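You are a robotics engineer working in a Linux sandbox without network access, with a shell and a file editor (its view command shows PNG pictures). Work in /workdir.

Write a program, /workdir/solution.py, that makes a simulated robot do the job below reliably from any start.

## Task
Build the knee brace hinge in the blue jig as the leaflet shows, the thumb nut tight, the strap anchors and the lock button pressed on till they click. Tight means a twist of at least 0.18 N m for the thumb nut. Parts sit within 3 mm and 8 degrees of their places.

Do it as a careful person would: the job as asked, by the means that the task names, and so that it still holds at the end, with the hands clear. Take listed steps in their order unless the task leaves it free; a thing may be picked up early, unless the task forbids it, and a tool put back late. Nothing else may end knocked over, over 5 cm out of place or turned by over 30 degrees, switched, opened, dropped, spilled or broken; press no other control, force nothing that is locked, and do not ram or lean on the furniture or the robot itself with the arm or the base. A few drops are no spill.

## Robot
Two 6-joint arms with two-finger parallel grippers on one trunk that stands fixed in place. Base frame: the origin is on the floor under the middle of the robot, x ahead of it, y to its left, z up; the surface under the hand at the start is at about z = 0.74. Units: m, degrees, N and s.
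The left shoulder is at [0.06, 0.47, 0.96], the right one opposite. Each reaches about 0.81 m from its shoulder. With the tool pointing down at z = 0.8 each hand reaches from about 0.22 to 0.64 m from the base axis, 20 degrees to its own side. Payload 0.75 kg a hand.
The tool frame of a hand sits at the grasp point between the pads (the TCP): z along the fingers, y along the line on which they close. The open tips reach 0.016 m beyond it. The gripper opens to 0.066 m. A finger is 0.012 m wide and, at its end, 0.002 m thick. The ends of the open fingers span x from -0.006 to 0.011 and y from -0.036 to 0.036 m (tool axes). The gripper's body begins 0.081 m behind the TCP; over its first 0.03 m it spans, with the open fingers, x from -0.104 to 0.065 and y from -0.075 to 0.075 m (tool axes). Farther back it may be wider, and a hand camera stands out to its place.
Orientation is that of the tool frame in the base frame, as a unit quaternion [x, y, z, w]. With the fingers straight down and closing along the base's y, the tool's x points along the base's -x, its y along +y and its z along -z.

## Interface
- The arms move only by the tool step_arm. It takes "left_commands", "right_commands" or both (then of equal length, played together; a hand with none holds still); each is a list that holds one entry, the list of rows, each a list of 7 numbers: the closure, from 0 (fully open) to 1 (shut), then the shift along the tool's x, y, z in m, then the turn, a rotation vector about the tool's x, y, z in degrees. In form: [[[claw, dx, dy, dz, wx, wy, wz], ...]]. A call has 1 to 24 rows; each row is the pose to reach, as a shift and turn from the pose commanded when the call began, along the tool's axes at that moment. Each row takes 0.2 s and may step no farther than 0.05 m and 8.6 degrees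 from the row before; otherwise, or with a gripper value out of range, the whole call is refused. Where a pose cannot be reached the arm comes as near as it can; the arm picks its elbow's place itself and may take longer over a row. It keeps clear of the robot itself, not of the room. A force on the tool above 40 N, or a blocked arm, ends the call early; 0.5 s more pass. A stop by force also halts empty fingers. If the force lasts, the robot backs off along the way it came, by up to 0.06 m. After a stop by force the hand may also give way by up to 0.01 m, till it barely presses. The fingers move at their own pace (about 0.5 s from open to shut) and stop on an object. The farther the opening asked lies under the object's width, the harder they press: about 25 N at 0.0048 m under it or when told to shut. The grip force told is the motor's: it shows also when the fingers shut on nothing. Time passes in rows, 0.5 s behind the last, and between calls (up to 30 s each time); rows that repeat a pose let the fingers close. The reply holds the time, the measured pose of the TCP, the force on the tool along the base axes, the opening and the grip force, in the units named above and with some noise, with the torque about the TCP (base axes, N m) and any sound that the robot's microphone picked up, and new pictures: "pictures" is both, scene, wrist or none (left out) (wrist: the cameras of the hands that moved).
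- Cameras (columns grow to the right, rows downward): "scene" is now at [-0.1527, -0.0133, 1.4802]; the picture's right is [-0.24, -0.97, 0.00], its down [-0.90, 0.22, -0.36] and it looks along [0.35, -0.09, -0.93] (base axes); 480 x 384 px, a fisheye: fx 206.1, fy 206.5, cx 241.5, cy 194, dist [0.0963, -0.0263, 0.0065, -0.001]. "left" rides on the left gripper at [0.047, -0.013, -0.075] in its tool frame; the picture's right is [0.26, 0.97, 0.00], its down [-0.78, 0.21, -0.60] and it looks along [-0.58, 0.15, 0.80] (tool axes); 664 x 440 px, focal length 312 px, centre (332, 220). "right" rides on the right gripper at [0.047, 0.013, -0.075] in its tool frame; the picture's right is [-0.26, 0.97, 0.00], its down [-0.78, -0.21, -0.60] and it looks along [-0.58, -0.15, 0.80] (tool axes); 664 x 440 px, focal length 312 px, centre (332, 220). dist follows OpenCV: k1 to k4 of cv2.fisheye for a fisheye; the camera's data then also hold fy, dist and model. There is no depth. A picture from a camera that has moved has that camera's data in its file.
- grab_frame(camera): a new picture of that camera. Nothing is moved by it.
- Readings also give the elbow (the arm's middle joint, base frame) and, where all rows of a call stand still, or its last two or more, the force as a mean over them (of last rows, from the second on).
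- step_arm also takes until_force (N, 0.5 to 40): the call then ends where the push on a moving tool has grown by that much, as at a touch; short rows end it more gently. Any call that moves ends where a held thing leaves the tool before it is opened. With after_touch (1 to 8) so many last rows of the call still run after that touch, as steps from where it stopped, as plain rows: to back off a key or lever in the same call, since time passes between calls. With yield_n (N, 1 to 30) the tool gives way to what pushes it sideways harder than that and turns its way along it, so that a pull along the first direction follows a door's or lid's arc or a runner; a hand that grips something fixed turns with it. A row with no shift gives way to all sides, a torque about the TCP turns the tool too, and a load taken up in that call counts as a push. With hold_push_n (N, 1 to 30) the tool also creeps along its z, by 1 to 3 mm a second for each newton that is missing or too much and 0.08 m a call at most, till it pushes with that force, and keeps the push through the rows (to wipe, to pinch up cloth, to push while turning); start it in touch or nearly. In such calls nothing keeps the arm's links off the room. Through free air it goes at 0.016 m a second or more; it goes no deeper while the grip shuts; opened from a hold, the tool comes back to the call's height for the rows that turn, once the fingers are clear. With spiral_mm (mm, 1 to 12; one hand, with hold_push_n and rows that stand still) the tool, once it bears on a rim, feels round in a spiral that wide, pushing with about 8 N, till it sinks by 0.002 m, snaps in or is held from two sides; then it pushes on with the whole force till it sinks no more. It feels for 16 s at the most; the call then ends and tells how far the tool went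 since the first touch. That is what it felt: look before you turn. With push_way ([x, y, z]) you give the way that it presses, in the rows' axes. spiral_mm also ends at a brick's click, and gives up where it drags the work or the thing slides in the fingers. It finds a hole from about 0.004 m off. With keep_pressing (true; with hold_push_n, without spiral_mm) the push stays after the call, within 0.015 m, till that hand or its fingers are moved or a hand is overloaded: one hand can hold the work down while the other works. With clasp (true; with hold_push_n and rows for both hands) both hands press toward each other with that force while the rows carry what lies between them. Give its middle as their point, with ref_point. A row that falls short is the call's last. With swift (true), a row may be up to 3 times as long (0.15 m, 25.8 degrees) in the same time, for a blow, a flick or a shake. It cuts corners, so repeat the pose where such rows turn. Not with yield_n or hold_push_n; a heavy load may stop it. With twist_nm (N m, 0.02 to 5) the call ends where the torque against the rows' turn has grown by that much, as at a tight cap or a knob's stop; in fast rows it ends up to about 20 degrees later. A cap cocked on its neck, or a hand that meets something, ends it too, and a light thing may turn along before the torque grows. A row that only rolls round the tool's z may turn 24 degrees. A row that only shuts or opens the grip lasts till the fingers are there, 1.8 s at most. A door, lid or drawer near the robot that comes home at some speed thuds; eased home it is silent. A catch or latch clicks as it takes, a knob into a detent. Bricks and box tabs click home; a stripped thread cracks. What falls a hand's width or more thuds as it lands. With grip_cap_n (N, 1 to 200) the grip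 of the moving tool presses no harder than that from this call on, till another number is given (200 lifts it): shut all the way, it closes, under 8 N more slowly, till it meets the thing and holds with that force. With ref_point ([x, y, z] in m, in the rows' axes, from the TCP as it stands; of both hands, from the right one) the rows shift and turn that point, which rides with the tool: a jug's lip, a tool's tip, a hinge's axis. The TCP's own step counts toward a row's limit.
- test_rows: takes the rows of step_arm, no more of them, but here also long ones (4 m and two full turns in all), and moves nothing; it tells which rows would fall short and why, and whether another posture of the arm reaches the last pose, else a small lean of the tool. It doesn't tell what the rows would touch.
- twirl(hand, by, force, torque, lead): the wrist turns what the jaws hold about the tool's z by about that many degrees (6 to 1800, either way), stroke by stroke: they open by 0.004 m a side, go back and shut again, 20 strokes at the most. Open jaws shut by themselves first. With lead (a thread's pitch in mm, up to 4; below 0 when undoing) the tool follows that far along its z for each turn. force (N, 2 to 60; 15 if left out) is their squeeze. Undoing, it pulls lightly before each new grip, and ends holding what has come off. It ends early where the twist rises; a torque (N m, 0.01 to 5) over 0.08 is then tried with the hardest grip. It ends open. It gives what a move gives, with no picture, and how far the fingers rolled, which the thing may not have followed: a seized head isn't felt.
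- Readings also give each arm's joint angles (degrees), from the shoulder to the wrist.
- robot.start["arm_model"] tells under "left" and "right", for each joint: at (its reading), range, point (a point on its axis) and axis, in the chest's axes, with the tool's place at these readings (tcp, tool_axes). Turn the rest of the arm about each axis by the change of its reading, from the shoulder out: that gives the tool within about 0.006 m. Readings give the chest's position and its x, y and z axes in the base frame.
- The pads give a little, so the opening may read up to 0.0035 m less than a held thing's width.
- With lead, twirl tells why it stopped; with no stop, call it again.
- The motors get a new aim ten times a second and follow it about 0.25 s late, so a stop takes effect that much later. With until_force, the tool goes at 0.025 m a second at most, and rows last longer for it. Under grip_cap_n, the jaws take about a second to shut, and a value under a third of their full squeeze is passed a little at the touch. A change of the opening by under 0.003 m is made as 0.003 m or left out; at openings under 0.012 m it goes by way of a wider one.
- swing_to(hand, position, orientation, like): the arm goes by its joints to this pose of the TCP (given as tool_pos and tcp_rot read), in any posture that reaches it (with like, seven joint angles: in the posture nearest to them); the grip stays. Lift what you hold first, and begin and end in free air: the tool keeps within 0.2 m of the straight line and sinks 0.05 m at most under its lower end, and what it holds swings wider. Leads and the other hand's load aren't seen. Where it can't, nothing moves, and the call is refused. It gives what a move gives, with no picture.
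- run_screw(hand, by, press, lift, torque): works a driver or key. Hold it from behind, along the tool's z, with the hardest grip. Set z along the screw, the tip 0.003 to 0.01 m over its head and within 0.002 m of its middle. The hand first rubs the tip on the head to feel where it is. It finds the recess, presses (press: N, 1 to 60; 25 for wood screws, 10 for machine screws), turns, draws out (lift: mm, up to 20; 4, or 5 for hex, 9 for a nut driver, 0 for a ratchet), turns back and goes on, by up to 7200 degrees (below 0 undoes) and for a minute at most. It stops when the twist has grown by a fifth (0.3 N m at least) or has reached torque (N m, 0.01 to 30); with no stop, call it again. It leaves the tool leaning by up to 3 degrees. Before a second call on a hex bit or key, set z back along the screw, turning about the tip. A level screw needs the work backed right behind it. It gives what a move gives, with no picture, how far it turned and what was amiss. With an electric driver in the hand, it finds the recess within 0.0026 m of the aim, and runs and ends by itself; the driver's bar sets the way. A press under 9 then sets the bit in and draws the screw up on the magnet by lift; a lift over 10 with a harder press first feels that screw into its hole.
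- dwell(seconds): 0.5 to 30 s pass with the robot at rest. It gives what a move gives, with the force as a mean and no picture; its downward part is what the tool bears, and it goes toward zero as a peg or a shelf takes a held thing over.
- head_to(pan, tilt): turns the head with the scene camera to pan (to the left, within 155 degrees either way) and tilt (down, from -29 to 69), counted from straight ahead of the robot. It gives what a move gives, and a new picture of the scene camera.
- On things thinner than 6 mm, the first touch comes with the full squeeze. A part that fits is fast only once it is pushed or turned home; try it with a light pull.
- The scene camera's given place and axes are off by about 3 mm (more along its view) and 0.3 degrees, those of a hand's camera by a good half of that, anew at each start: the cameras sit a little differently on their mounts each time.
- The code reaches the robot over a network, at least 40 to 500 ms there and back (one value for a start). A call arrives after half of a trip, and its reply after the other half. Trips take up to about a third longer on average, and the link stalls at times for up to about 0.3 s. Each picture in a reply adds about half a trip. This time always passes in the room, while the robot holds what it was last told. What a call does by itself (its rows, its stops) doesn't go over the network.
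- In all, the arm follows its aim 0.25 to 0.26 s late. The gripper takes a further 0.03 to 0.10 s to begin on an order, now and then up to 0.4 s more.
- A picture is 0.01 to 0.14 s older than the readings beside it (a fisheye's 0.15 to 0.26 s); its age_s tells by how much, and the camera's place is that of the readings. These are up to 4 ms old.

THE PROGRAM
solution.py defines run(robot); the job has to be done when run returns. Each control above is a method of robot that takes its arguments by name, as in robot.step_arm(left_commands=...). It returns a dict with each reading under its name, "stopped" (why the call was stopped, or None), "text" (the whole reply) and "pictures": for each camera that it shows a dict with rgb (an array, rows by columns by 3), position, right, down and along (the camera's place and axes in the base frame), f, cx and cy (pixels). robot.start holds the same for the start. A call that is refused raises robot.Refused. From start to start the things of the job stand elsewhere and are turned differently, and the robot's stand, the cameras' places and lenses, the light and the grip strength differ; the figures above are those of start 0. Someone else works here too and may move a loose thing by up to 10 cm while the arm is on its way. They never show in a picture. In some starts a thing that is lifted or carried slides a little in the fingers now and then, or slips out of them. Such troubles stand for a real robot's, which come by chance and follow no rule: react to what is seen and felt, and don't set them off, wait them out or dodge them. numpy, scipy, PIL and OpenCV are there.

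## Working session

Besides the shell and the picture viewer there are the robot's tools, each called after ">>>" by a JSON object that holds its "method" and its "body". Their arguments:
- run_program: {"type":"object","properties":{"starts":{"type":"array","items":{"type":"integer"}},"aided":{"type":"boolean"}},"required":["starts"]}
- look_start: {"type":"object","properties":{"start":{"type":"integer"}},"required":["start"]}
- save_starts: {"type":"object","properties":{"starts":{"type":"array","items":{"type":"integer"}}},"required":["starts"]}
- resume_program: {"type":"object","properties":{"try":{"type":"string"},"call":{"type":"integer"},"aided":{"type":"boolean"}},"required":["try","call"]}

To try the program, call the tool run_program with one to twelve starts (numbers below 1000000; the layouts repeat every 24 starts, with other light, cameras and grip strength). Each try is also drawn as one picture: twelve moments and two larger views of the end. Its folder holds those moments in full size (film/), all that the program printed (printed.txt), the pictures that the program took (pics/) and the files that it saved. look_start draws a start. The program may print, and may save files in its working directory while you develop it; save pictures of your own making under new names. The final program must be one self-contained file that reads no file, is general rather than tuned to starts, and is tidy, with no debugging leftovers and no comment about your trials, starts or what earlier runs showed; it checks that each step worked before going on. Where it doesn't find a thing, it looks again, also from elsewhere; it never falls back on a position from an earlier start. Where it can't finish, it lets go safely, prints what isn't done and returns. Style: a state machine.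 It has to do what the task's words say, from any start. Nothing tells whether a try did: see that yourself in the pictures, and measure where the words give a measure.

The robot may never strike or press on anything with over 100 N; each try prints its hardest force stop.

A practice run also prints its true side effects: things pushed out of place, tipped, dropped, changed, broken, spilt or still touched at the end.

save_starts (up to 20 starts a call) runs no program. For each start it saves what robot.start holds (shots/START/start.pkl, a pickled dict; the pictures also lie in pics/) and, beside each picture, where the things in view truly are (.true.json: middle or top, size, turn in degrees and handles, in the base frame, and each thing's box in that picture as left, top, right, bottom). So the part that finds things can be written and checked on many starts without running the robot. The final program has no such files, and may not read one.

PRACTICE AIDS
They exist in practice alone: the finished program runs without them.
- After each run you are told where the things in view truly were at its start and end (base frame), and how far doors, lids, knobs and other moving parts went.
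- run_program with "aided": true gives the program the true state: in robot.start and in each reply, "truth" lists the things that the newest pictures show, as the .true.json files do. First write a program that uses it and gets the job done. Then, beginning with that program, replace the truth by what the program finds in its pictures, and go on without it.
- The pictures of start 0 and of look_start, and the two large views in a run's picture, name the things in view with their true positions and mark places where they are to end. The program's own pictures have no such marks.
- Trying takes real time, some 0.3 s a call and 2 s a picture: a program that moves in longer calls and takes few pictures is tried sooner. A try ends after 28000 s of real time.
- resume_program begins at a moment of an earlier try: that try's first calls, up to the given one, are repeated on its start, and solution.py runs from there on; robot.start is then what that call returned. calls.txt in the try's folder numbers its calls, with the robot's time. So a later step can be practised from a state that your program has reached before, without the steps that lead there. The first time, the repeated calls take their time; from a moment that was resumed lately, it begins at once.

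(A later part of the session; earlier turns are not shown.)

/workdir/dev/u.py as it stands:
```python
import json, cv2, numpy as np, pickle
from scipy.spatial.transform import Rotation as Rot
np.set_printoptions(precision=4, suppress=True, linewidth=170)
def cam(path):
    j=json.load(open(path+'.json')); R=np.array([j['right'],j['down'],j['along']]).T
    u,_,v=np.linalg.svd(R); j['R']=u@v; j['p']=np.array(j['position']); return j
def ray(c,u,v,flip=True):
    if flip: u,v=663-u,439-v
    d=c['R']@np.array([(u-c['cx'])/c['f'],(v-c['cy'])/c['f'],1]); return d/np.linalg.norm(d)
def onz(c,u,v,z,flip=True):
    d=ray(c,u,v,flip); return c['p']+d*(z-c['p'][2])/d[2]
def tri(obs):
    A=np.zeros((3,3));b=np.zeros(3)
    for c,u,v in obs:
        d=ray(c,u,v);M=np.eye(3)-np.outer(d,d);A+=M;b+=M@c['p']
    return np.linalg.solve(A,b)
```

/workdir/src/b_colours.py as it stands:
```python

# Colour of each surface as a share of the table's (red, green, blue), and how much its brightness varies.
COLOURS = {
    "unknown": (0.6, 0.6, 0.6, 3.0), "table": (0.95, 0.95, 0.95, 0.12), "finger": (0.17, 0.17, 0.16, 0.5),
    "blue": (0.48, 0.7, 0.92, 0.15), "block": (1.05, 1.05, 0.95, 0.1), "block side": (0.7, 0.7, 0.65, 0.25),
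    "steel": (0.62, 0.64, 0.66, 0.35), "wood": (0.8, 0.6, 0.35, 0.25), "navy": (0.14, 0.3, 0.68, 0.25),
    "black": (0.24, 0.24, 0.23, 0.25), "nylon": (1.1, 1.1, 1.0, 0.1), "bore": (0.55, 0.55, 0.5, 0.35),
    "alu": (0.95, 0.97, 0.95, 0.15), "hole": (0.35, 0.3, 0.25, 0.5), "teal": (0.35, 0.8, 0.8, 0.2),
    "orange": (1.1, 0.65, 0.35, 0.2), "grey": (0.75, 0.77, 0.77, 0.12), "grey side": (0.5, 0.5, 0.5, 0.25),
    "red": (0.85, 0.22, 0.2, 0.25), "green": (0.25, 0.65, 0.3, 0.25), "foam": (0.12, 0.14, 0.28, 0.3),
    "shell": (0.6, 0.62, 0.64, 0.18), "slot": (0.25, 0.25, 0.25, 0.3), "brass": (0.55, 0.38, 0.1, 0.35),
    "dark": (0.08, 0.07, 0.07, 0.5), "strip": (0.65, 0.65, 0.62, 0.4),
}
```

```bash
cd /workdir; cat dev/models_p.py dev/D.json dev/mfit.py dev/fit_finger.py
```

```text
# parametrised models (dev only)
D = dict(
 j_x=60,j_l=240,j_r=-218,j_z=10, yA=195,yB=105,yC=-95,yD=-175,bx=80,by=36,zT=18,zC=25,
 pr=2.5,p_sy=29,p_sx=28,p_ex=51,pT=25,pC=32,p_tip=3,p_pt=1.2,h_xy=23,pH=24,t_x=38,t_y=10.5,t_z=50,bo_x=52,bo_l=232,bo_r=-210,bo_rad=5,bo_z=13,
 tr_x=106,tr_y=506,tr_z=8,tr_cx=0,tr_cy=0,ra_x=95,ra_y=7,ra_cx=0,ra1=95,ra2=225,ra_z=18,pb_x=20,pb_y=62,pb_cx=-28.5,pb_cy=-100,pb_z=22,pb_r=3,
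 wp_r=3.6,wp_z=23,wp_tip=2,wp_pt=2.2,wb_r=6,pp_z=23,
 pad_r=29,pad_z=10,
 hub_r=29,hub_z=5,hub_tx=44,hub_tw=14,post_r=4,post_z=46,post_tip=2,post_pt=2.5,
 w_r=13,w_z=3,w_h=4.8,
 bar_w=24,bar_z=4,bar_b=14,bar_h=4.8,bar_sh=5,th_e=222,th_h1=105,th_h2=195,th_s=58,th_sr=3.8,th_sz=13,th_st=3,th_sp=2,th_ly=150,lab_l=40,lab_w=18,ca_e=200,ca_h1=95,ca_h2=175,ca_ly=135,
 pl_r=29,pl_z=8,pl_tx=44,pl_tw=14,pl_h=4.8,pl_hr=22,pl_ha=30,pl_hh=3.8,
 pin_r=6,pin_z0=23,pin_z=35,pin_s=3,pin_b=1,
 cf_x=95,cf_y=50,cf_r=12,cf_z=11,cf_z0=6,cf_in=0,cf_sr=4,cf_sz=26,cf_st=3,cf_sp=2.4,cf_mx=38,cf_ml=5,cf_mw=32,
 nut_r=18,nut_z0=12,nut_z=24,nut_br=8,nut_h=4.3,
 bt_x=34,bt_y=22,bt_r=3,bt_z0=4,bt_z=15,bt_fx=26,bt_fy=18,bt_h=4.3,
 an_x=52,an_y=28,an_r=4,an_z0=4,an_z=15,an_fx=40,an_fy=22,an_h=4.3,an_mx=19,an_ml=6,an_mw=22,
 f_xa=6,f_xb=-4,f_y0=0,f_to=2,f_xf=-26,f_yi=6,f_xn=22,f_yo=18,f_yn=5,
)
def build(D):
    g=type('o',(),D); S={}
    j=[prism('blue',oblong(2*g.j_x,g.j_l-g.j_r,0,(g.j_l+g.j_r)/2),0,g.j_z)]
    for y,z,pz in ((g.yA,g.zT,g.pT),(g.yB,g.zT,g.pT),(g.yC,g.zC,g.pC),(g.yD,g.zC,g.pC)):
        o=oblong(g.bx,g.by,0,y); j+=[prism('block side',o,g.j_z,z),mark('block',o,z)]
        for a,b in [(g.p_ex,0),(-g.p_ex,0)]+[(s*g.p_sx,t*g.p_sy) for s in(1,-1) for t in (1,-1)]: j.append(peg(a,y+b,g.pr,g.j_z,pz,g.p_tip,g.p_pt))
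    for s in (1,-1):
        j.append(peg(g.t_x,s*g.t_y,g.pr,g.j_z,g.t_z,g.p_tip,g.p_pt))
        for t in (1,-1): j.append(peg(s*g.h_xy,t*g.h_xy,g.pr,g.j_z,g.pH,g.p_tip,g.p_pt))
        for y in (g.bo_l,g.bo_r): j.append(prism('steel',ring(g.bo_rad,s*g.bo_x,y),g.j_z,g.bo_z))
    S['jig']=j
    t=[prism('wood',oblong(g.tr_x,g.tr_y,g.tr_cx,g.tr_cy),0,g.tr_z)]
    for y in (g.ra1,g.ra2): t.append(prism('wood',oblong(g.ra_x,g.ra_y,g.ra_cx,y),g.tr_z,g.ra_z))
    t.append(prism('wood',oblong(g.pb_x,g.pb_y,g.pb_cx,g.pb_cy,g.pb_r),g.tr_z,g.pb_z))
    for x,y in ((28.5,-80),(28.5,-20),(-28.5,-20)): t+=[peg(x,y,g.wp_r,18,g.wp_z,g.wp_tip,g.wp_pt),prism('wood',ring(g.wb_r,x,y),g.tr_z,18)]
    S['tray']=t
    S['pad']=[prism('navy',ring(g.pad_r),0,g.pad_z)]
    S['hub']=[prism('black',ring(g.hub_r),0,g.hub_z),prism('black',oblong(g.hub_tx-20,g.hub_tw,(g.hub_tx+20)/2),0,g.hub_z),peg(0,0,g.post_r,g.hub_z,g.post_z,g.post_tip,g.post_pt)]
    S['washer']=[prism('nylon',ring(g.w_r),0,g.w_z),mark('bore',ring(g.w_h),g.w_z)]
    def bar(s,e,h1,h2,ly,col):
        w=g.bar_w/2; o=np.vstack([ring(w,0,s*(e-w)),oblong(g.bar_w,e-w,0,s*(e-w)/2)])
        return [prism('alu',o,0,g.bar_z),prism('alu',ring(g.bar_b),0,g.bar_z+.01),mark('hole',ring(g.bar_h),g.bar_z),mark('hole',ring(g.bar_sh,0,s*h1),g.bar_z),mark('hole',ring(g.bar_sh,0,s*h2),g.bar_z),mark(col,oblong(g.lab_w,g.lab_l,0,s*ly),g.bar_z)]
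    S['thigh bar']=bar(1,g.th_e,g.th_h1,g.th_h2,g.th_ly,'teal')+[peg(0,g.th_s,g.th_sr,g.bar_z,g.th_sz,g.th_st,g.th_sp)]
    S['calf bar']=bar(-1,g.ca_e,g.ca_h1,g.ca_h2,g.ca_ly,'orange')
    S['plate']=[prism('grey side',ring(g.pl_r),0,g.pl_z),prism('grey side',oblong(g.pl_tx-20,g.pl_tw,(g.pl_tx+20)/2),0,g.pl_z),mark('grey',ring(g.pl_r),g.pl_z),mark('grey',oblong(g.pl_tx-20,g.pl_tw,(g.pl_tx+20)/2),g.pl_z),mark('hole',ring(g.pl_h),g.pl_z,2)]+[mark('hole',ring(g.pl_hh,-g.pl_hr*np.cos(a*DEG),g.pl_hr*np.sin(a*DEG)),g.pl_z,2) for a in (g.pl_ha,0,-g.pl_ha)]
    for c in ('red','green'):
        S[c+' pin']=[stack(c,(ring(g.pin_r-g.pin_b),g.pin_z0),(ring(g.pin_r),g.pin_z0+g.pin_b),(ring(g.pin_r),g.pin_z-g.pin_b),(ring(g.pin_r-g.pin_b),g.pin_z)),prism('steel',ring(g.pin_s,sides=16),0,g.pin_z0)]
    S['cuff']=[prism('foam',oblong(g.cf_x-g.cf_in,g.cf_y-g.cf_in,0,0,g.cf_r),0,g.cf_z0),prism('shell',oblong(g.cf_x,g.cf_y,0,0,g.cf_r),g.cf_z0,g.cf_z),peg(0,0,g.cf_sr,g.cf_z,g.cf_sz,g.cf_st,g.cf_sp)]+[mark('slot',oblong(g.cf_ml,g.cf_mw,s*g.cf_mx),g.cf_z) for s in(1,-1)]
    S['nut']=[prism('black',ring(g.nut_r,sides=12),g.nut_z0,g.nut_z),prism('brass',ring(g.nut_br,sides=24),0,g.nut_z0),mark('dark',ring(g.nut_h),g.nut_z)]
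    S['button']=[prism('red',oblong(g.bt_x,g.bt_y,0,0,g.bt_r),g.bt_z0,g.bt_z),prism('red',oblong(g.bt_fx,g.bt_fy),0,g.bt_z0),mark('dark',ring(g.bt_h),g.bt_z)]
    S['anchor']=[prism('black',oblong(g.an_x,g.an_y,0,0,g.an_r),g.an_z0,g.an_z),prism('black',oblong(g.an_fx,g.an_fy),0,g.an_z0),mark('dark',ring(g.an_h),g.an_z)]+[mark('strip',oblong(g.an_ml,g.an_mw,s*g.an_mx),g.an_z) for s in(1,-1)]
    for s,n in ((1,'finger+'),(-1,'finger-')):
        b=np.array([[g.f_xa,g.f_y0,16],[g.f_xb,g.f_y0,16],[g.f_xa,g.f_y0+g.f_to,16],[g.f_xb,g.f_y0+g.f_to,16],[g.f_xf,g.f_yi,-57],[g.f_xf,26,-57],[g.f_xn,g.f_yn,-35],[g.f_xn,g.f_yo,-35],[20,g.f_yi,-57],[20,26,-57]])
        base=np.array([[x,y,z] for x,z in ring(9,19,-49) for y in (5,28)]+[[x,y,z] for x in(-27,21) for y in(6,30) for z in(-57,-81)])
        S[n]=[Solid(b*[1,s,1],'finger'),Solid(base*[1,s,1],'finger',False)]
    return S
{"j_x": 60.82127348369589, "j_l": 238.98483002594426, "j_r": -218.97176969906735, "j_z": 12.37549286315661, "yA": 195.01340157295616, "yB": 105.00483139992356, "yC": -94.9624176079306, "yD": -174.9306637606475, "bx": 79.84910517137521, "by": 37.769196812749485, "zT": 19.0126213235428, "zC": 26.11602256534012, "pr": 2.7839346353915384, "p_sy": 28.48309573474247, "p_sx": 28.025727875543673, "p_ex": 51.1814323146211, "pT": 27.97558538033497, "pC": 35.136556159783545, "p_tip": 1.9559580404112225, "p_pt": 1.935699548196041, "h_xy": 23.14584470008818, "pH": 28.513667230260417, "t_x": 38.062196518938485, "t_y": 10.60662106052268, "t_z": 55.55899129560426, "bo_x": 51.83483347887457, "bo_l": 230.94128297649894, "bo_r": -211.0509158882111, "bo_rad": 3.866414784232458, "bo_z": 16.672381029510582, "tr_x": 109.88683840416817, "tr_y": 519.4046343153776, "tr_z": 6.954755103896575, "tr_cx": 1.5455547340902793, "tr_cy": 9.824257871434096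, "ra_x": 94.53311143570735, "ra_y": 7.0, "ra_cx": -0.9337771285839986, "ra1": 110.0, "ra2": 235.0, "ra_z": 17.018648096043137, "pb_x": 20.0, "pb_y": 62.0, "pb_cx": -28.5, "pb_cy": -102.0, "pb_z": 22.0, "pb_r": 3.0, "wp_r": 1.7795266440909165, "wp_z": 23.306809678669573, "wp_tip": 2.0, "wp_pt": 2.7806362494073498, "wb_r": 6.0, "pp_z": 23, "pad_r": 28.020961710048173, "pad_z": 10, "hub_r": 28.67418789560973, "hub_z": 5.372593047476166, "hub_tx": 43.7337736685186, "hub_tw": 13.226173459201167, "post_r": 3.881821994796095, "post_z": 46, "post_tip": 1.9443924091729468, "post_pt": 3.1218722762811724, "w_r": 12.995132362331619, "w_z": 3, "w_h": 4.4961919395402195, "bar_w": 21.644997265266003, "bar_z": 4, "bar_b": 13.678081071295013, "bar_h": 4.461971437052777, "bar_sh": 4.751725980599108, "th_e": 221.27104388256504, "th_h1": 104.8723530118418, "th_h2": 194.67606304518588, "th_s": 55.02901362198987, "th_sr": 4.008037438522169, "th_sz": 13, "th_st": 2.3871071588575594, "th_sp": 2.0573726145626248, "th_ly": 149.87444217089532, "lab_l": 39.661076159065765, "lab_w": 15.698129666988123, "ca_e": 198.71630132479933, "ca_h1": 94.75483895852106, "ca_h2": 174.73501351087404, "ca_ly": 134.78369000529608, "pl_r": 29.0014671686069, "pl_z": 8, "pl_tx": 44.01820997209204, "pl_tw": 14.167684083534004, "pl_h": 4.440665105478569, "pl_hr": 21.498285384835008, "pl_ha": 29.93675253826757, "pl_hh": 3.4391138935790546, "pin_r": 5.844245221823684, "pin_z0": 24.851929029484054, "pin_z": 35, "pin_s": 3.243645023137528, "pin_b": 0.7744819200754893, "cf_x": 94.65747218146727, "cf_y": 49.40933281284014, "cf_r": 12.028499730716513, "cf_z": 11.069803510323872, "cf_z0": 5.624064764169013, "cf_in": 0, "cf_sr": 4.097971909413187, "cf_sz": 26, "cf_st": 2.8910446590214427, "cf_sp": 1.5427654041725134, "cf_mx": 38.092056333491605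, "cf_ml": 3.9390030251028834, "cf_mw": 33.85829403040812, "nut_r": 17.802487811827042, "nut_z0": 11.9662258188676, "nut_z": 24, "nut_br": 8.587691445450307, "nut_h": 4.060907523468374, "bt_x": 32.99103239444966, "bt_y": 21.18673919748156, "bt_r": 4.002895544450217, "bt_z0": 4.036658459440215, "bt_z": 15, "bt_fx": 29.01187179451352, "bt_fy": 15.692533062246266, "bt_h": 5.599451483663299, "an_x": 51.04369319754325, "an_y": 27.330605967603724, "an_r": 3.2979228769559445, "an_z0": 3.525551396540554, "an_z": 15, "an_fx": 49.79440024111287, "an_fy": 21.565762915343768, "an_h": 4.569541826057049, "an_mx": 18.58948125993146, "an_ml": 5.369820715761922, "an_mw": 22.187314924604998, "f_xa": 8.814608083829699, "f_xb": -1.0659619675868917, "f_y0": -0.2380519943288803, "f_to": 1.5120785511793924, "f_xf": -26.318441924188456, "f_yi": 6.502139577389436, "f_xn": 19.343843639023078, "f_yo": 22.644603039694584, "f_yn": 5.0}import sys; sys.path.insert(0,'/workdir/dev')
from u import *
for f in ['src/a_geometry.py','src/b_colours.py','src/c_vision.py','dev/models_p.py']: exec(open('/workdir/'+f).read())
import os
if os.path.exists('/workdir/dev/D.json'): D.update(json.load(open('/workdir/dev/D.json')))
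TABLE=[prism('table',oblong(700,1300,0,0),-20,0,False)]
def mount(h):
    s=SIDE[h]; r=np.array([s*.2563,.9666,0]); r/=norm(r); a=np.array([-.5769,s*.1523,.8025]); a-=r*(a@r); a/=norm(a)
    return pose([.047,-s*.0126,-.075],np.array([r,np.cross(a,r),a]).T)
def white_of(rgb):
    im=rgb[::4,::4].reshape(-1,3).astype(float); m=im.mean(1)
    n=im[(im.max(1)-im.min(1)<0.2*m)&(m>0.75*np.percentile(m,97))]
    n=n[n[:,2]/n[:,0]>=np.percentile(n[:,2]/n[:,0],40)]
    return np.median(n,0)
def draw(shot,pix,q=None,scale=2):
    im=cv2.resize(np.clip(shot.image[...,::-1]*215,0,255).astype(np.uint8),None,fx=scale,fy=scale,interpolation=cv2.INTER_CUBIC)
    for k,p in enumerate(pix):
        c=(0,0,255) if q is None or q[k]<.2 else (0,255,0)
        cv2.circle(im,tuple(np.rint(((p+.5)*scale-.5)*16).astype(int)),14,c,-1,cv2.LINE_AA,4)
    return im[::-1,::-1].copy()
exec(open('/workdir/dev/mfit.py').read())
V=[]
for s in range(20):
    d=pickle.load(open(f'shots/{s}/start.pkl','rb'))
    for h in HANDS: p=d['pictures'][h]; V.append([Shot(p,white_of(p['rgb'])),h,0.066,(s,h)])
log=pickle.load(open('runs/006_start0/log.pkl','rb'))
for t,r in log:
    if r.get('left_opening',1)<.01 and 'left' in r.get('pictures',{}):
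        p=r['pictures']['left']; print('closed',r['left_opening']); V.append([Shot(p,white_of(p['rgb'])),'left',max(r['left_opening'],0),(0,'left')])
keys=[k for k in D if k.startswith('f_')]; D0=dict(D)
ids=sorted(set(v[3] for v in V)); X={i:np.zeros(6) for i in ids}; common=np.zeros(6)
wall=[prism('table',oblong(3000,3000),500,510,False)]
for it,reach in enumerate([25,25,15,10,6,4,3,3,3]):
    S=build(D); Sk=[build({**D,k:D[k]+.01}) for k in keys]
    n=len(keys)+6*len(ids); H=np.zeros((n,n)); b=np.zeros(n); rr=[]; ims=[]
    for shot,h,g,i in V:
        C=inverse(nudge(mount(h),X[i])); th=[(S['finger+'],C@pose([0,g/2,0])),(S['finger-'],C@pose([0,-g/2,0])),(wall,np.eye(4))]
        sk=Sketch(shot,th); e=sk.edges([0,1],3); e=Edges(*[a[e.point[:,2]>-.032] for a in e]) if g>.01 else Edges(*[a[e.point[:,2]>-.02] for a in e])
        P=np.array([apply(th[o][1],p) for o,p in zip(e.owner,e.point)]); pix=shot.project(P)
        off,q=find_edges(shot,e,pix,reach); G=np.einsum('nd,ndk->nk',e.normal,pixel_slopes(shot,P))
        J=np.zeros((len(P),n)); o=len(keys)+6*ids.index(i)
        Rm=C[:3,:3]; J[:,o:o+3]=-G[:,:3]@Rm; J[:,o+3:o+6]=-G[:,3:]@Rm
        a,bb,t=e.source[:,1].astype(int),e.source[:,2].astype(int),e.source[:,3:]
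        for k,s2 in enumerate(Sk):
            for ow,nm in enumerate(['finger+','finger-']):
                m=e.owner==ow; dv=(s2[nm][0].corners-S[nm][0].corners)/.01
                J[m,k]=(G[m,:3]*((dv[a[m]]*(1-t[m])+dv[bb[m]]*t[m])@Rm.T)).sum(1)
        w=q/(1+(off/(reach/4))**2)*(1 if g>.01 else 5); H+=J.T@(J*w[:,None]); b+=J.T@(w*off); rr+=list(off[q>.3])
        if i==(0,'left'): ims.append(draw(shot,pix,q,1))
    for k,nm in enumerate(keys): H[k,k]+=1/2**2; b[k]+=(D0[nm]-D[nm])/2**2
    for j,i in enumerate(ids):
        o=len(keys)+6*j; W=np.linalg.inv(spread(.001,.002)); H[o:o+6,o:o+6]+=W; b[o:o+6]-=W@X[i]
    x=np.linalg.solve(H,b)
    for k,nm in enumerate(keys): D[nm]+=x[k]
    for j,i in enumerate(ids): X[i]+=x[len(keys)+6*j:][:6]
    print(reach,len(rr),np.median(np.abs(rr)).round(3),{k:round(float(D[k]),2) for k in keys})
A=np.array([X[i] for i in ids]); print(A.mean(0)*1000,A.std(0)*1000, X[0,'left']*1000,X[0,'right']*1000)
cv2.imwrite('/tmp/a.png',np.hstack(ims)); pickle.dump((X,{k:D[k] for k in keys}),open('dev/finger.pkl','wb'))
```

View /workdir/start0/pics/000_scene.png

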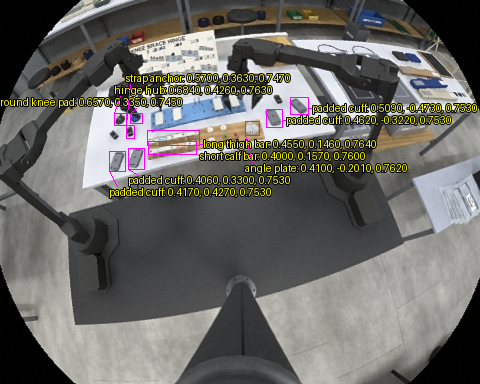

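```bash
cd /workdir; cat solution.py | tail -80; cat dev/u.py dev/mont.py dev/fit_model.py dev/armerr2.py; ls runs/006_start0 runs/006_start0/pics | head -100; ls /tmp/v | head -60
```

```text
def mark(colour, outline, z, layer=1):
    return prism(colour, outline, z, z + 0.03 * layer)


def peg(x, y, radius, low, high, tip, point):
    """A steel pin whose last tip mm taper to the radius point."""
    sides = len(ring(radius))
    return stack("steel", (ring(radius, x, y), low), (ring(radius, x, y), high - tip), (ring(point, x, y, sides), high))


# ---------------------------------------------------------------- the arms' geometry

UPPER_ARM, FOREARM, HAND = 0.3059, 0.3, 0.2
JOINT_LOW = np.array([-175, -92, 1, -175, -105, -175]) * DEG
JOINT_HIGH = np.array([175, 81, 166, 175, 126, 175]) * DEG
JOINT_ZERO = np.array([0, 11.31, -11.31, 0, 0, 0]) * DEG


def shoulder(hand):
    return np.array([0.06, 0.47 * SIDE[hand], 0.96])


def forward(hand, q):
    """The tool's pose at these joint angles, and how a step of it follows from a step of the joints."""
    side = SIDE[hand]
    axes = ([0, 0, -side], [0, 1, 0], [0, 1, 0], [0, 0, -side], [0, 1, 0], [0, 0, -side])
    links = (0, UPPER_ARM, FOREARM, 0, 0, HAND)
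    rotation, point, joints = np.eye(3), shoulder(hand), []
    for axis, angle, link in zip(axes, q, links):
        joints.append((point, rotation @ axis))
        rotation = rotation @ turn(np.multiply(axis, angle))
        point = point + rotation[:, 2] * link
    points, ways = np.array(joints).transpose(1, 0, 2)
    return pose(point, rotation), np.c_[np.cross(ways, point - points), ways].T


def joints_for(hand, tool, near=None):
    """Elbow-up joint angles for a tool pose; of the two wrist postures, the one that is nearer to near."""
    side = SIDE[hand]
    wrist = tool[:3, 3] - HAND * tool[:3, 2] - shoulder(hand)
    length = min(norm(wrist), UPPER_ARM + FOREARM - 1e-6)
    heading = np.arctan2(wrist[1], wrist[0])
    elbow = np.arccos(np.clip((length ** 2 - UPPER_ARM ** 2 - FOREARM ** 2) / (2 * UPPER_ARM * FOREARM), -1, 1))
    lift = np.arctan2(norm(wrist[:2]), wrist[2]) - np.arctan2(FOREARM * np.sin(elbow), UPPER_ARM + FOREARM * np.cos(elbow))
    rest = (rot_z(heading) @ rot_y(lift + elbow)).T @ tool[:3, :3]
    roll, bend, spin = np.arctan2(rest[1, 2], rest[0, 2]), np.arccos(np.clip(rest[2, 2], -1, 1)), np.arctan2(rest[2, 1], -rest[2, 0])
    options = [np.array([-side * heading, lift, elbow, wrap(-side * (roll + flip)), bend * sign, wrap(-side * (spin + flip))])
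               for flip, sign in ((0, 1), (np.pi, -1))]
    if near is None:
        return min(options, key=lambda q: abs(q[3]))
    return min(options, key=lambda q: np.abs(q - near)[3:].sum())
import pickle
DOWN=np.diag([-1.,1,-1])
def tilted(az,t): return rot_z(az*DEG)@rot_y(-t*DEG)@DOWN
def run(robot):
    log=[]; h='left'
    def read(r): return pose(r[h+'_tool_pos'],Rotation.from_quat(r[h+'_tcp_rot']).as_matrix())
    state={}
    def go(T,tag,hold=0,n=None,**kw):
        C=state['C']; d=gap(T,C); d=np.r_[C[:3,:3].T@d[:3],C[:3,:3].T@d[3:]/DEG]
        n=n or int(max(1,np.ceil(norm(d[:3])/.02),np.ceil(norm(d[3:])/6)))
        rows=[[1.0,*map(float,d*min(1,(i+1)/n))] for i in range(n+hold)]
        r=robot.step_arm(left_commands=[rows],**kw); state['C']=T; log.append((tag,T,read(r),r)); return r
    T0=pose([.60,.28,.80],tilted(-20,25))
    def sw(T):
        r=robot.swing_to(hand=h,position=list(T[:3,3]),orientation=list(Rotation.from_matrix(T[:3,:3]).as_quat())); state['C']=T; log.append(('swing',T,read(r),r))
    T0=pose([.52,.33,.80],tilted(-20,25))
    sw(raised(T0,.06)); go(T0,'down')
    for z in [-10,-20,-30,-40,-50,-60,-80,-100,-120,-140,-120,-80,-40,0,40]:
        r=go(raised(T0,z*MM),'press',hold=2)
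        if r['stopped']: print(r['text']); break
    sw(raised(T0,.06)); go(T0,'down')
    r=go(raised(T0,-.1),'until',until_force=4,n=20); print(r['text'][:700])
    for k in range(2):
        r=robot.step_arm(left_commands=[[[1,0,0,0,0,0,0]]*12],hold_push_n=20,push_way=list(T0[:3,:3].T@[0,0,-1])); log.append(('push',T0,read(r),r)); print(r['text'][:600])
    r=robot.dwell(seconds=1); log.append(('dwell',T0,read(r),r))
    r=robot.step_arm(left_commands=[[[1,*(T0[:3,:3].T@[0,0,.02*i]),0,0,0] for i in range(1,5)]]); log.append(('up80',T0,read(r),r))
    pickle.dump(log,open('log.pkl','wb'))
import json, cv2, numpy as np, pickle
from scipy.spatial.transform import Rotation as Rot
np.set_printoptions(precision=4, suppress=True, linewidth=170)
def cam(path):
    j=json.load(open(path+'.json')); R=np.array([j['right'],j['down'],j['along']]).T
    u,_,v=np.linalg.svd(R); j['R']=u@v; j['p']=np.array(j['position']); return j
def ray(c,u,v,flip=True):
    if flip: u,v=663-u,439-v
    d=c['R']@np.array([(u-c['cx'])/c['f'],(v-c['cy'])/c['f'],1]); return d/np.linalg.norm(d)
def onz(c,u,v,z,flip=True):
    d=ray(c,u,v,flip); return c['p']+d*(z-c['p'][2])/d[2]
def tri(obs):
    A=np.zeros((3,3));b=np.zeros(3)
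    for c,u,v in obs:
        d=ray(c,u,v);M=np.eye(3)-np.outer(d,d);A+=M;b+=M@c['p']
    return np.linalg.solve(A,b)
import sys, cv2, numpy as np
def mont(files, out, cols=2, flip=True, scale=1.0):
    ims=[]
    for f in files:
        im=cv2.imread(f) if isinstance(f,str) else f
        if flip: im=im[::-1,::-1].copy()
        if scale!=1: im=cv2.resize(im,None,fx=scale,fy=scale,interpolation=cv2.INTER_CUBIC if scale>1 else cv2.INTER_AREA)
        if isinstance(f,str): cv2.putText(im,f.split('/')[-1][:-4],(5,15),0,0.5,(0,255,255),1)
        ims.append(im)
    h=max(i.shape[0] for i in ims); w=max(i.shape[1] for i in ims)
    rows=-(-len(ims)//cols)
    M=np.zeros((rows*h,cols*w,3),np.uint8)
    for k,i in enumerate(ims):
        M[k//cols*h:k//cols*h+i.shape[0],k%cols*w:k%cols*w+i.shape[1]]=i
    cv2.imwrite(out,M)
if __name__=='__main__':
    mont(sys.argv[4:],sys.argv[1],int(sys.argv[2]),True,float(sys.argv[3]))
exec(open('/workdir/dev/mfit.py').read())
X,_=pickle.load(open('dev/finger.pkl','rb'))
def P(x,y,z,yaw): return pose([x,y,z],rot_z((yaw+90)*DEG))
tray=P(.442,-.082,.74,-93)@pose([-.0285,.08,0])
def ont(x,y,z): return tray@pose([x*MM,y*MM,z*MM])
tight=spread(.0005,.001,.01,.0002)
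B=[['jig',P(.5856,.009,.74,-89.85),spread(.01,1e-4,.03,1e-5)],['tray',tray,spread(.0004,1e-4,.005,1e-5)]]
for k,T in [('washer',ont(28.5,-80,18)),('washer',ont(28.5,-20,18)),('washer',ont(-28.5,-20,18)),('plate',ont(-4.8,-200,18)),('green pin',ont(-28.5,-80.8,8)),('red pin',ont(-28.5,-122.8,8)),('thigh bar',ont(28.8,45,18)),('calf bar',ont(-26.2,250,18)),
  ('pad',P(.657,.335,.74,-87)),('hub',P(.684,.426,.74,-90)@pose([-.0075,0,0])),('cuff',P(.406,.33,.74,-112)),('cuff',P(.417,.427,.74,-110)),('cuff',P(.462,-.322,.74,-86)),('cuff',P(.509,-.473,.74,-72)),
  ('nut',P(.656,-.278,.74,-113)),('button',P(.771,-.35,.74,-117)),('anchor',P(.57,.363,.74,-79)),('anchor',P(.579,.451,.74,-55)),('anchor',P(.675,-.339,.74,-89)),('anchor',P(.571,-.384,.74,-85))]: B.append([k,T,tight])
B[16][2]=spread(.0005,.001,.3,.0002)
V=[]
for run in ('004','006'):
  for n,(t,r) in enumerate(pickle.load(open(f'runs/{run}_start0/log.pkl','rb'))):
    for h,p in r.get('pictures',{}).items():
        if h=='scene' or h+'_tool_pos' not in r or r[h+'_opening']<.06: continue
        T=pose(r[h+'_tool_pos'],Rot.from_quat(r[h+'_tcp_rot']).as_matrix())
        if T[2,3]>.96 or T[0,0]>0.5: continue
        Mo=nudge(mount(h),X[0,h]); C=T@Mo; az=np.arctan2(T[1,3]-.47*SIDE[h],T[0,3]-.06)
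        d=rot_z(az-(-.7*SIDE[h]))@np.array([-2.5,2,1.7] if h=='left' else [3,2.7,-3.2])*DEG
        moved=[tt for tt in r.get('truth',[])]
        V.append(dict(shot=Shot(p,white_of(p['rgb'])),h=h,T=T,Mo=Mo,C0=nudge(C,np.r_[0,0,0,d]),C=nudge(C,np.r_[0,0,0,d]),name=f'{run}_{n}',truth=moved,q=r[h+'_joint angles']))
for v in V:
    v['skip']=set()
    for k,(nm,T,_) in enumerate(B):
        full={'nut':'thumb nut','anchor':'strap anchor'}.get(nm)
        if full and v['name'][:3]=='006':
            n=int(v['name'][4:])
            if (k==18 and n>20) or (k in (16,20) and n>=48): v['skip'].add(k)
print(len(V),[v['name'] for v in V])
B0=[b[1].copy() for b in B]
st='dev/state.pkl'
if os.path.exists(st) and 'fresh' not in sys.argv:
    Cs,Bs=pickle.load(open(st,'rb'))
    for v in V: v['C']=Cs.get(v['name'],v['C'])
    for b,T in zip(B,Bs): b[1]=T
FIX=set('f_xa f_xb f_y0 f_to f_xf f_yi f_xn f_yo f_yn pad_z pin_z cf_sz nut_z bt_z an_z post_z th_sz pl_z w_z bar_z pp_z cf_in'.split())
keys=[k for k in D if k not in FIX]; D0=dict(D)
def things(v,S):
    C=inverse(v['C']); Mi=inverse(v['Mo'])
    return [(S[b[0]],C@b[1]) for b in B]+[(TABLE,C@pose([.69,0,.74])),(S['finger+'],Mi@pose([0,.033,0])),(S['finger-'],Mi@pose([0,-.033,0]))]
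def step(reach,dims,shift=0):
    S=build(D); n=len(keys)+6*len(B)+6*len(V); H=np.zeros((n,n)); b=np.zeros(n); rr=[]
    if dims:
        dS={}
        for k,key in enumerate(keys):
            s2=build({**D,key:D[key]+.01})
            for nm in S:
                for a,c in zip(S[nm],s2[nm]):
                    if a.corners.shape==c.corners.shape and np.abs(a.corners-c.corners).max()>1e-9: dS.setdefault(id(a),[]).append((k,(c.corners-a.corners)/.01))
    for vi,v in enumerate(V):
        shot=v['shot']; own=[k for k in range(len(B)) if k not in v['skip']]
        for rep in range(2 if shift else 1):
            th=things(v,S); sk=Sketch(shot,th); e=sk.edges(own,3)
            Ts=np.array([t[1] for t in th])[e.owner]; Pc=np.einsum('nij,nj->ni',Ts[:,:3,:3],e.point)+Ts[:,:3,3]; pix=shot.project(Pc)
            if shift and rep==0 and len(pix)>5:
                sh=best_shift(shot,e,pix,shift); v['C']=v['C']@pose(rotation=turn(np.array([sh[1],-sh[0],0])/shot.f/1.1))
        if len(pix)<5: continue
        off,q=find_edges(shot,e,pix,reach); G=np.einsum('nd,ndk->nk',e.normal,pixel_slopes(shot,Pc)); Rm=v['C'][:3,:3].T
        J=np.zeros((len(pix),n)); o=len(keys)+6*len(B)+6*vi; J[:,o:o+3]=-G[:,:3]@Rm; J[:,o+3:o+6]=-G[:,3:]@Rm
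        gw=G[:,:3]@Rm; lever=np.einsum('nij,nj->ni',np.array([x[1] for x in B])[e.owner][:,:3,:3],e.point)
        J[np.arange(len(pix))[:,None],len(keys)+6*e.owner[:,None]+np.arange(6)]=np.c_[gw,np.cross(lever,gw)]
        if dims:
            gl=np.einsum('ni,nij->nj',G[:,:3],Ts[:,:3,:3]); pc=e.source[:,0].astype(int)
            for k in np.unique(pc):
                m=np.flatnonzero(pc==k); a,bb,t=e.source[m,1].astype(int),e.source[m,2].astype(int),e.source[m,3:]
                for kk,dv in dS.get(id(sk.pieces[k][1]),[]): J[m,kk]=(gl[m]*(dv[a]*(1-t)+dv[bb]*t)).sum(1)
        w=q*COLOUR_CLEAR[e.inner,e.outer]/(1+(off/(reach/4))**2)/(reach/3)**2; H+=J.T@(J*w[:,None]); b+=J.T@(w*off); rr+=list(off[q>.3])
        v.update(pix=pix,qq=q*(np.abs(off)<1.2),off=off,e=e,sk=sk)
    for k,nm in enumerate(keys): s=1/dims**2 if dims else 1e6; H[k,k]+=s; b[k]+=(D0[nm]-D[nm])*s
    for j,x in enumerate(B):
        o=len(keys)+6*j; W=np.linalg.inv(x[2]); H[o:o+6,o:o+6]+=W; b[o:o+6]+=W@gap(B0[j],x[1])
    for j,v in enumerate(V):
        o=len(keys)+6*len(B)+6*j; W=np.linalg.inv(spread(.006,.02)); H[o:o+6,o:o+6]+=W; b[o:o+6]+=W@gap(v['C0'],v['C'])
    x=np.linalg.solve(H,b)
    for k,nm in enumerate(keys): D[nm]+=float(x[k])
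    for j,y in enumerate(B): y[1]=nudge(y[1],x[len(keys)+6*j:][:6])
    for j,v in enumerate(V): v['C']=nudge(v['C'],x[len(keys)+6*len(B)+6*j:][:6])
    print(reach,len(rr),np.median(np.abs(rr)).round(3),flush=True)
    return np.sqrt(np.diag(np.linalg.inv(H)))[:len(keys)]
def save():
    pickle.dump(({v['name']:v['C'] for v in V},[b[1] for b in B]),open(st,'wb')); json.dump(D,open('dev/D.json','w'))
    os.makedirs('/tmp/v',exist_ok=True)
    for v in V:
        if 'pix' in v: im=draw(v['shot'],v['pix'],v['qq'],2); cv2.putText(im,v['name'],(5,40),0,1.2,(0,255,255),2); cv2.imwrite(f'/tmp/v/{v["name"]}.png',im)
    print(' '.join(f"{v['name']}:{(v['qq']>.2).mean():.2f}" for v in V if 'pix' in v))
if __name__=='__main__':
    if 'fresh' in sys.argv:
        step(14,0,30)
        for r in (14,10,10,8): step(r,0)
    for r in eval(sys.argv[1]): sd=step(r,3)
    print(' '.join(f'{k}={D[k]:.1f}'+(f'(±{s:.1f})' if s>.25 else '') for k,s in zip(keys,sd))); save()
exec(open('/workdir/dev/mfit.py').read()); exec(open('/workdir/src/d_arm_model.py').read())
A=pickle.load(open('dev/armerr.pkl','rb'))
for v in A: v['qq']=v['qq']+JOINT_ZERO
e=np.array([gap(v['T'],forward(v['h'],v['qq'])[0]) for v in A]); 
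for h in HANDS:
    m=np.array([v['h']==h for v in A]); print(h,e[m].mean(0)*1000,e[m].std(0)*1000)
    tl=np.array([np.r_[v['T'][:3,:3].T@x[:3],v['T'][:3,:3].T@x[3:]] for v,x in zip(A,e)])[m]; print(' tool',tl.mean(0)*1000,tl.std(0)*1000)
print(np.abs([joints_for(v['h'],v['T'],v['qq'])-v['qq'] for v in A]).max(0)/DEG)
def feats(v,kind):
    T,J=forward(v['h'],v['qq']); R=T[:3,:3]; q=v['qq']; F=[J]; s=[np.full(6,.05)]
    if 'tool' in kind: F.append(np.kron(np.eye(2),R)); s.append([.003]*3+[.02]*3)
    if 'base' in kind: F.append(np.block([[np.eye(3),-skew(T[:3,3]-shoulder(v['h']))],[np.zeros((3,3)),np.eye(3)]])); s.append([.003]*3+[.005]*3)
    if 'grav' in kind:
        g=-J[2]; F.append(J[:,1:5]*g[1:5]); s.append([.03,.05,.1,.1])
    if 'gain' in kind: F.append(J*q); s.append([.01]*6)
    return np.hstack(F),np.concatenate(s)
for h in HANDS:
  for kind in ['','tool','base','tool base','tool base grav','tool base grav gain']:
    W=[v for v in A if v['h']==h]; w=1/np.array([.0005]*3+[.003]*3)
    F=np.vstack([feats(v,kind)[0]*w[:,None] for v in W]); y=np.concatenate([v['b']*w for v in W]); s=feats(W[0],kind)[1]
    x=np.linalg.solve(F.T@F+np.diag(1/s**2),F.T@y); r=((y-F@x).reshape(-1,6)/w)
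    print(h,kind,'res mm',(r[:,:3].std(0)*1000).round(2),'deg',(r[:,3:].std(0)/DEG).round(2)); print('    ',(x*1000).round(1))
runs/006_start0:
calls.txt
film
film.png
log.pkl
pics
printed.txt
solution.py

runs/006_start0/pics:
000_left.json
000_left.png
000_right.json
000_right.png
000_scene.json
000_scene.png
003_right.json
003_right.png
006_right.json
006_right.png
008_right.json
008_right.png
011_right.json
011_right.png
013_right.json
013_right.png
014_left.json
014_left.png
015_right.json
015_right.png
019_left.json
019_left.png
020_left.json
020_left.png
022_left.json
022_left.png
024_left.json
024_left.png
025_left.json
025_left.png
026_left.json
026_left.png
028_left.json
028_left.png
029_left.json
029_left.png
030_left.json
030_left.png
032_left.json
032_left.png
033_left.json
033_left.png
035_left.json
035_left.png
036_left.json
036_left.png
037_left.json
037_left.png
039_left.json
039_left.png
040_left.json
040_left.png
041_left.json
041_left.png
043_left.json
043_left.png
044_left.json
044_left.png
047_right.json
047_right.png
048_right.json
048_right.png
050_right.json
050_right.png
051_right.json
051_right.png
052_right.json
052_right.png
054_right.json
054_right.png
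055_right.json
055_right.png
057_right.json
057_right.png
058_right.json
058_right.png
059_right.json
059_right.png
061_right.json
061_right.png
062_right.json
062_right.png
063_right.json
063_right.png
065_right.json
065_right.png
066_right.json
066_right.png
067_right.json
067_right.png
004_1.png
004_11.png
004_12.png
004_13.png
004_14.png
004_2.png
004_3.png
004_4.png
004_5.png
004_6.png
004_7.png
004_8.png
004_9.png
006_17.png
006_18.png
006_19.png
006_20.png
006_21.png
006_22.png
006_23.png
006_24.png
006_25.png
006_26.png
006_27.png
006_28.png
006_29.png
006_30.png
006_31.png
006_32.png
006_33.png
006_35.png
006_36.png
006_37.png
006_38.png
006_39.png
006_40.png
006_41.png
006_42.png
006_43.png
006_44.png
006_45.png
006_46.png
006_47.png
006_48.png
006_49.png
006_50.png
006_51.png
```

```bash
cd /workdir; ls runs/004_start0/pics | grep png | tr '\n' ' '; python3 dev/mont.py /tmp/m1.png 2 1 start0/pics/000_left.png start0/pics/000_right.png runs/006_start0/pics/020_left.png runs/006_start0/pics/030_left.png runs/006_start0/pics/037_left.png runs/006_start0/pics/055_right.png; sed -n 1,200p runs/006_start0/solution.py | tail -45
```

```text
000_left.png 000_right.png 000_scene.png 002_left.png 004_left.png 005_left.png 006_left.png 008_left.png 009_left.png 010_left.png 012_left.png 013_left.png 016_right.png 017_right.png 019_right.png 020_right.png CAM_P = {'left': np.array([0.047,-0.013,-0.075]), 'right': np.array([0.047,0.013,-0.075])}
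SH = {'left': np.array([0.06,0.47,0.96]), 'right': np.array([0.06,-0.47,0.96])}
def tilted(az, tilt, roll=0):
    # fingers lean toward azimuth az by tilt
    return rz(az) @ ry(-tilt) @ DOWN @ rz(roll)
def reach(h,p,R):
    return np.linalg.norm(np.array(p)-0.2*R[:,2]-SH[h])
def look(h, target, az, tilt, dist, roll=0):
    # pose whose camera has target at dist on the line camera -> TCP
    R = tilted(az, tilt, roll)
    v = -CAM_P[h] / np.linalg.norm(CAM_P[h])
    c = np.array(target) - R @ v * dist
    return c - R @ CAM_P[h], R

def run(robot):
    d = Dev(robot)
    d.move('right', [0.40, -0.20, 1.0], DOWN)
    d.move('left', [0.40, 0.12, 0.95], DOWN)
    d.move('right', [0.40, -0.12, 1.02], tilted(80,58), pictures='wrist')
    for roll in (45,90,135):
        d.move('left', [0.40, 0.12, 0.95], DOWN@rz(roll))
        d.keep(robot.grab_frame(camera='right'),'g')
    d.move('left', [0.40, 0.12, 0.95], DOWN@rz(-90))
    d.keep(robot.grab_frame(camera='right'),'g')
    d.move('left', [0.40, 0.12, 0.95], DOWN, claw=1, hold=5, pictures='wrist')
    d.keep(robot.grab_frame(camera='right'),'g')
    d.move('left', [0.40, 0.12, 0.95], DOWN, claw=0, hold=5)
    d.move('right', [0.35, -0.35, 1.0], DOWN)
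    h='left'
    for tg,az,t,dist in [((0.41,0.33,0.75),0,0,0.17),((0.41,0.33,0.75),0,-25,0.17),((0.41,0.33,0.75),-60,0,0.17),((0.57,0.363,0.75),0,0,0.16),((0.57,0.363,0.75),0,-20,0.16),((0.57,0.363,0.75),-60,15,0.16),
            ((0.684,0.426,0.76),0,10,0.18),((0.684,0.426,0.76),30,30,0.17),((0.657,0.335,0.75),0,10,0.16),((0.657,0.335,0.75),-20,35,0.16),
            ((0.59,0.17,0.76),0,0,0.2),((0.59,0.17,0.76),-50,0,0.2),((0.59,0.08,0.76),-50,10,0.22),((0.59,0.01,0.76),-45,25,0.19),((0.59,0.01,0.76),-45,35,0.17),
            ((0.43,0.15,0.76),0,-20,0.25),((0.43,0.2,0.76),-90,0,0.18),((0.43,0.08,0.76),-90,0,0.18),((0.42,-0.02,0.76),-50,10,0.16)]:
        p,R=look(h,tg,az,t,dist)
        r=d.move(h, p, R, pictures='wrist', tag='m', hold=2)
        print(tg,p.round(3), round(reach(h,p,R),3), r[h+'_tool_pos'], r['stopped'])
    d.move('left', [0.35, 0.35, 1.0], DOWN)
    h='right'
    for tg,az,t,dist in [((0.41,-0.2,0.76),0,-25,0.16),((0.41,-0.2,0.76),50,10,0.16),((0.385,-0.1,0.77),0,10,0.16),((0.385,-0.1,0.77),50,30,0.15),((0.442,-0.082,0.76),0,-10,0.16),((0.442,-0.082,0.76),50,30,0.15),
            ((0.59,-0.15,0.76),0,0,0.2),((0.59,-0.15,0.76),50,0,0.2),((0.59,-0.07,0.76),50,10,0.22),((0.59,0.01,0.76),45,25,0.2),((0.59,0.01,0.76),45,38,0.17),
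            ((0.656,-0.278,0.755),20,10,0.17),((0.656,-0.278,0.755),20,40,0.16),((0.771,-0.35,0.75),10,30,0.17),((0.771,-0.35,0.75),-20,40,0.16),((0.462,-0.322,0.75),0,-20,0.17),((0.462,-0.322,0.75),70,30,0.17)]:
        p,R=look(h,tg,az,t,dist)
        r=d.move(h, p, R, pictures='wrist', tag='m', hold=2)
        print(tg,p.round(3), round(reach(h,p,R),3), r[h+'_tool_pos'], r['stopped'])
    d.save()
```

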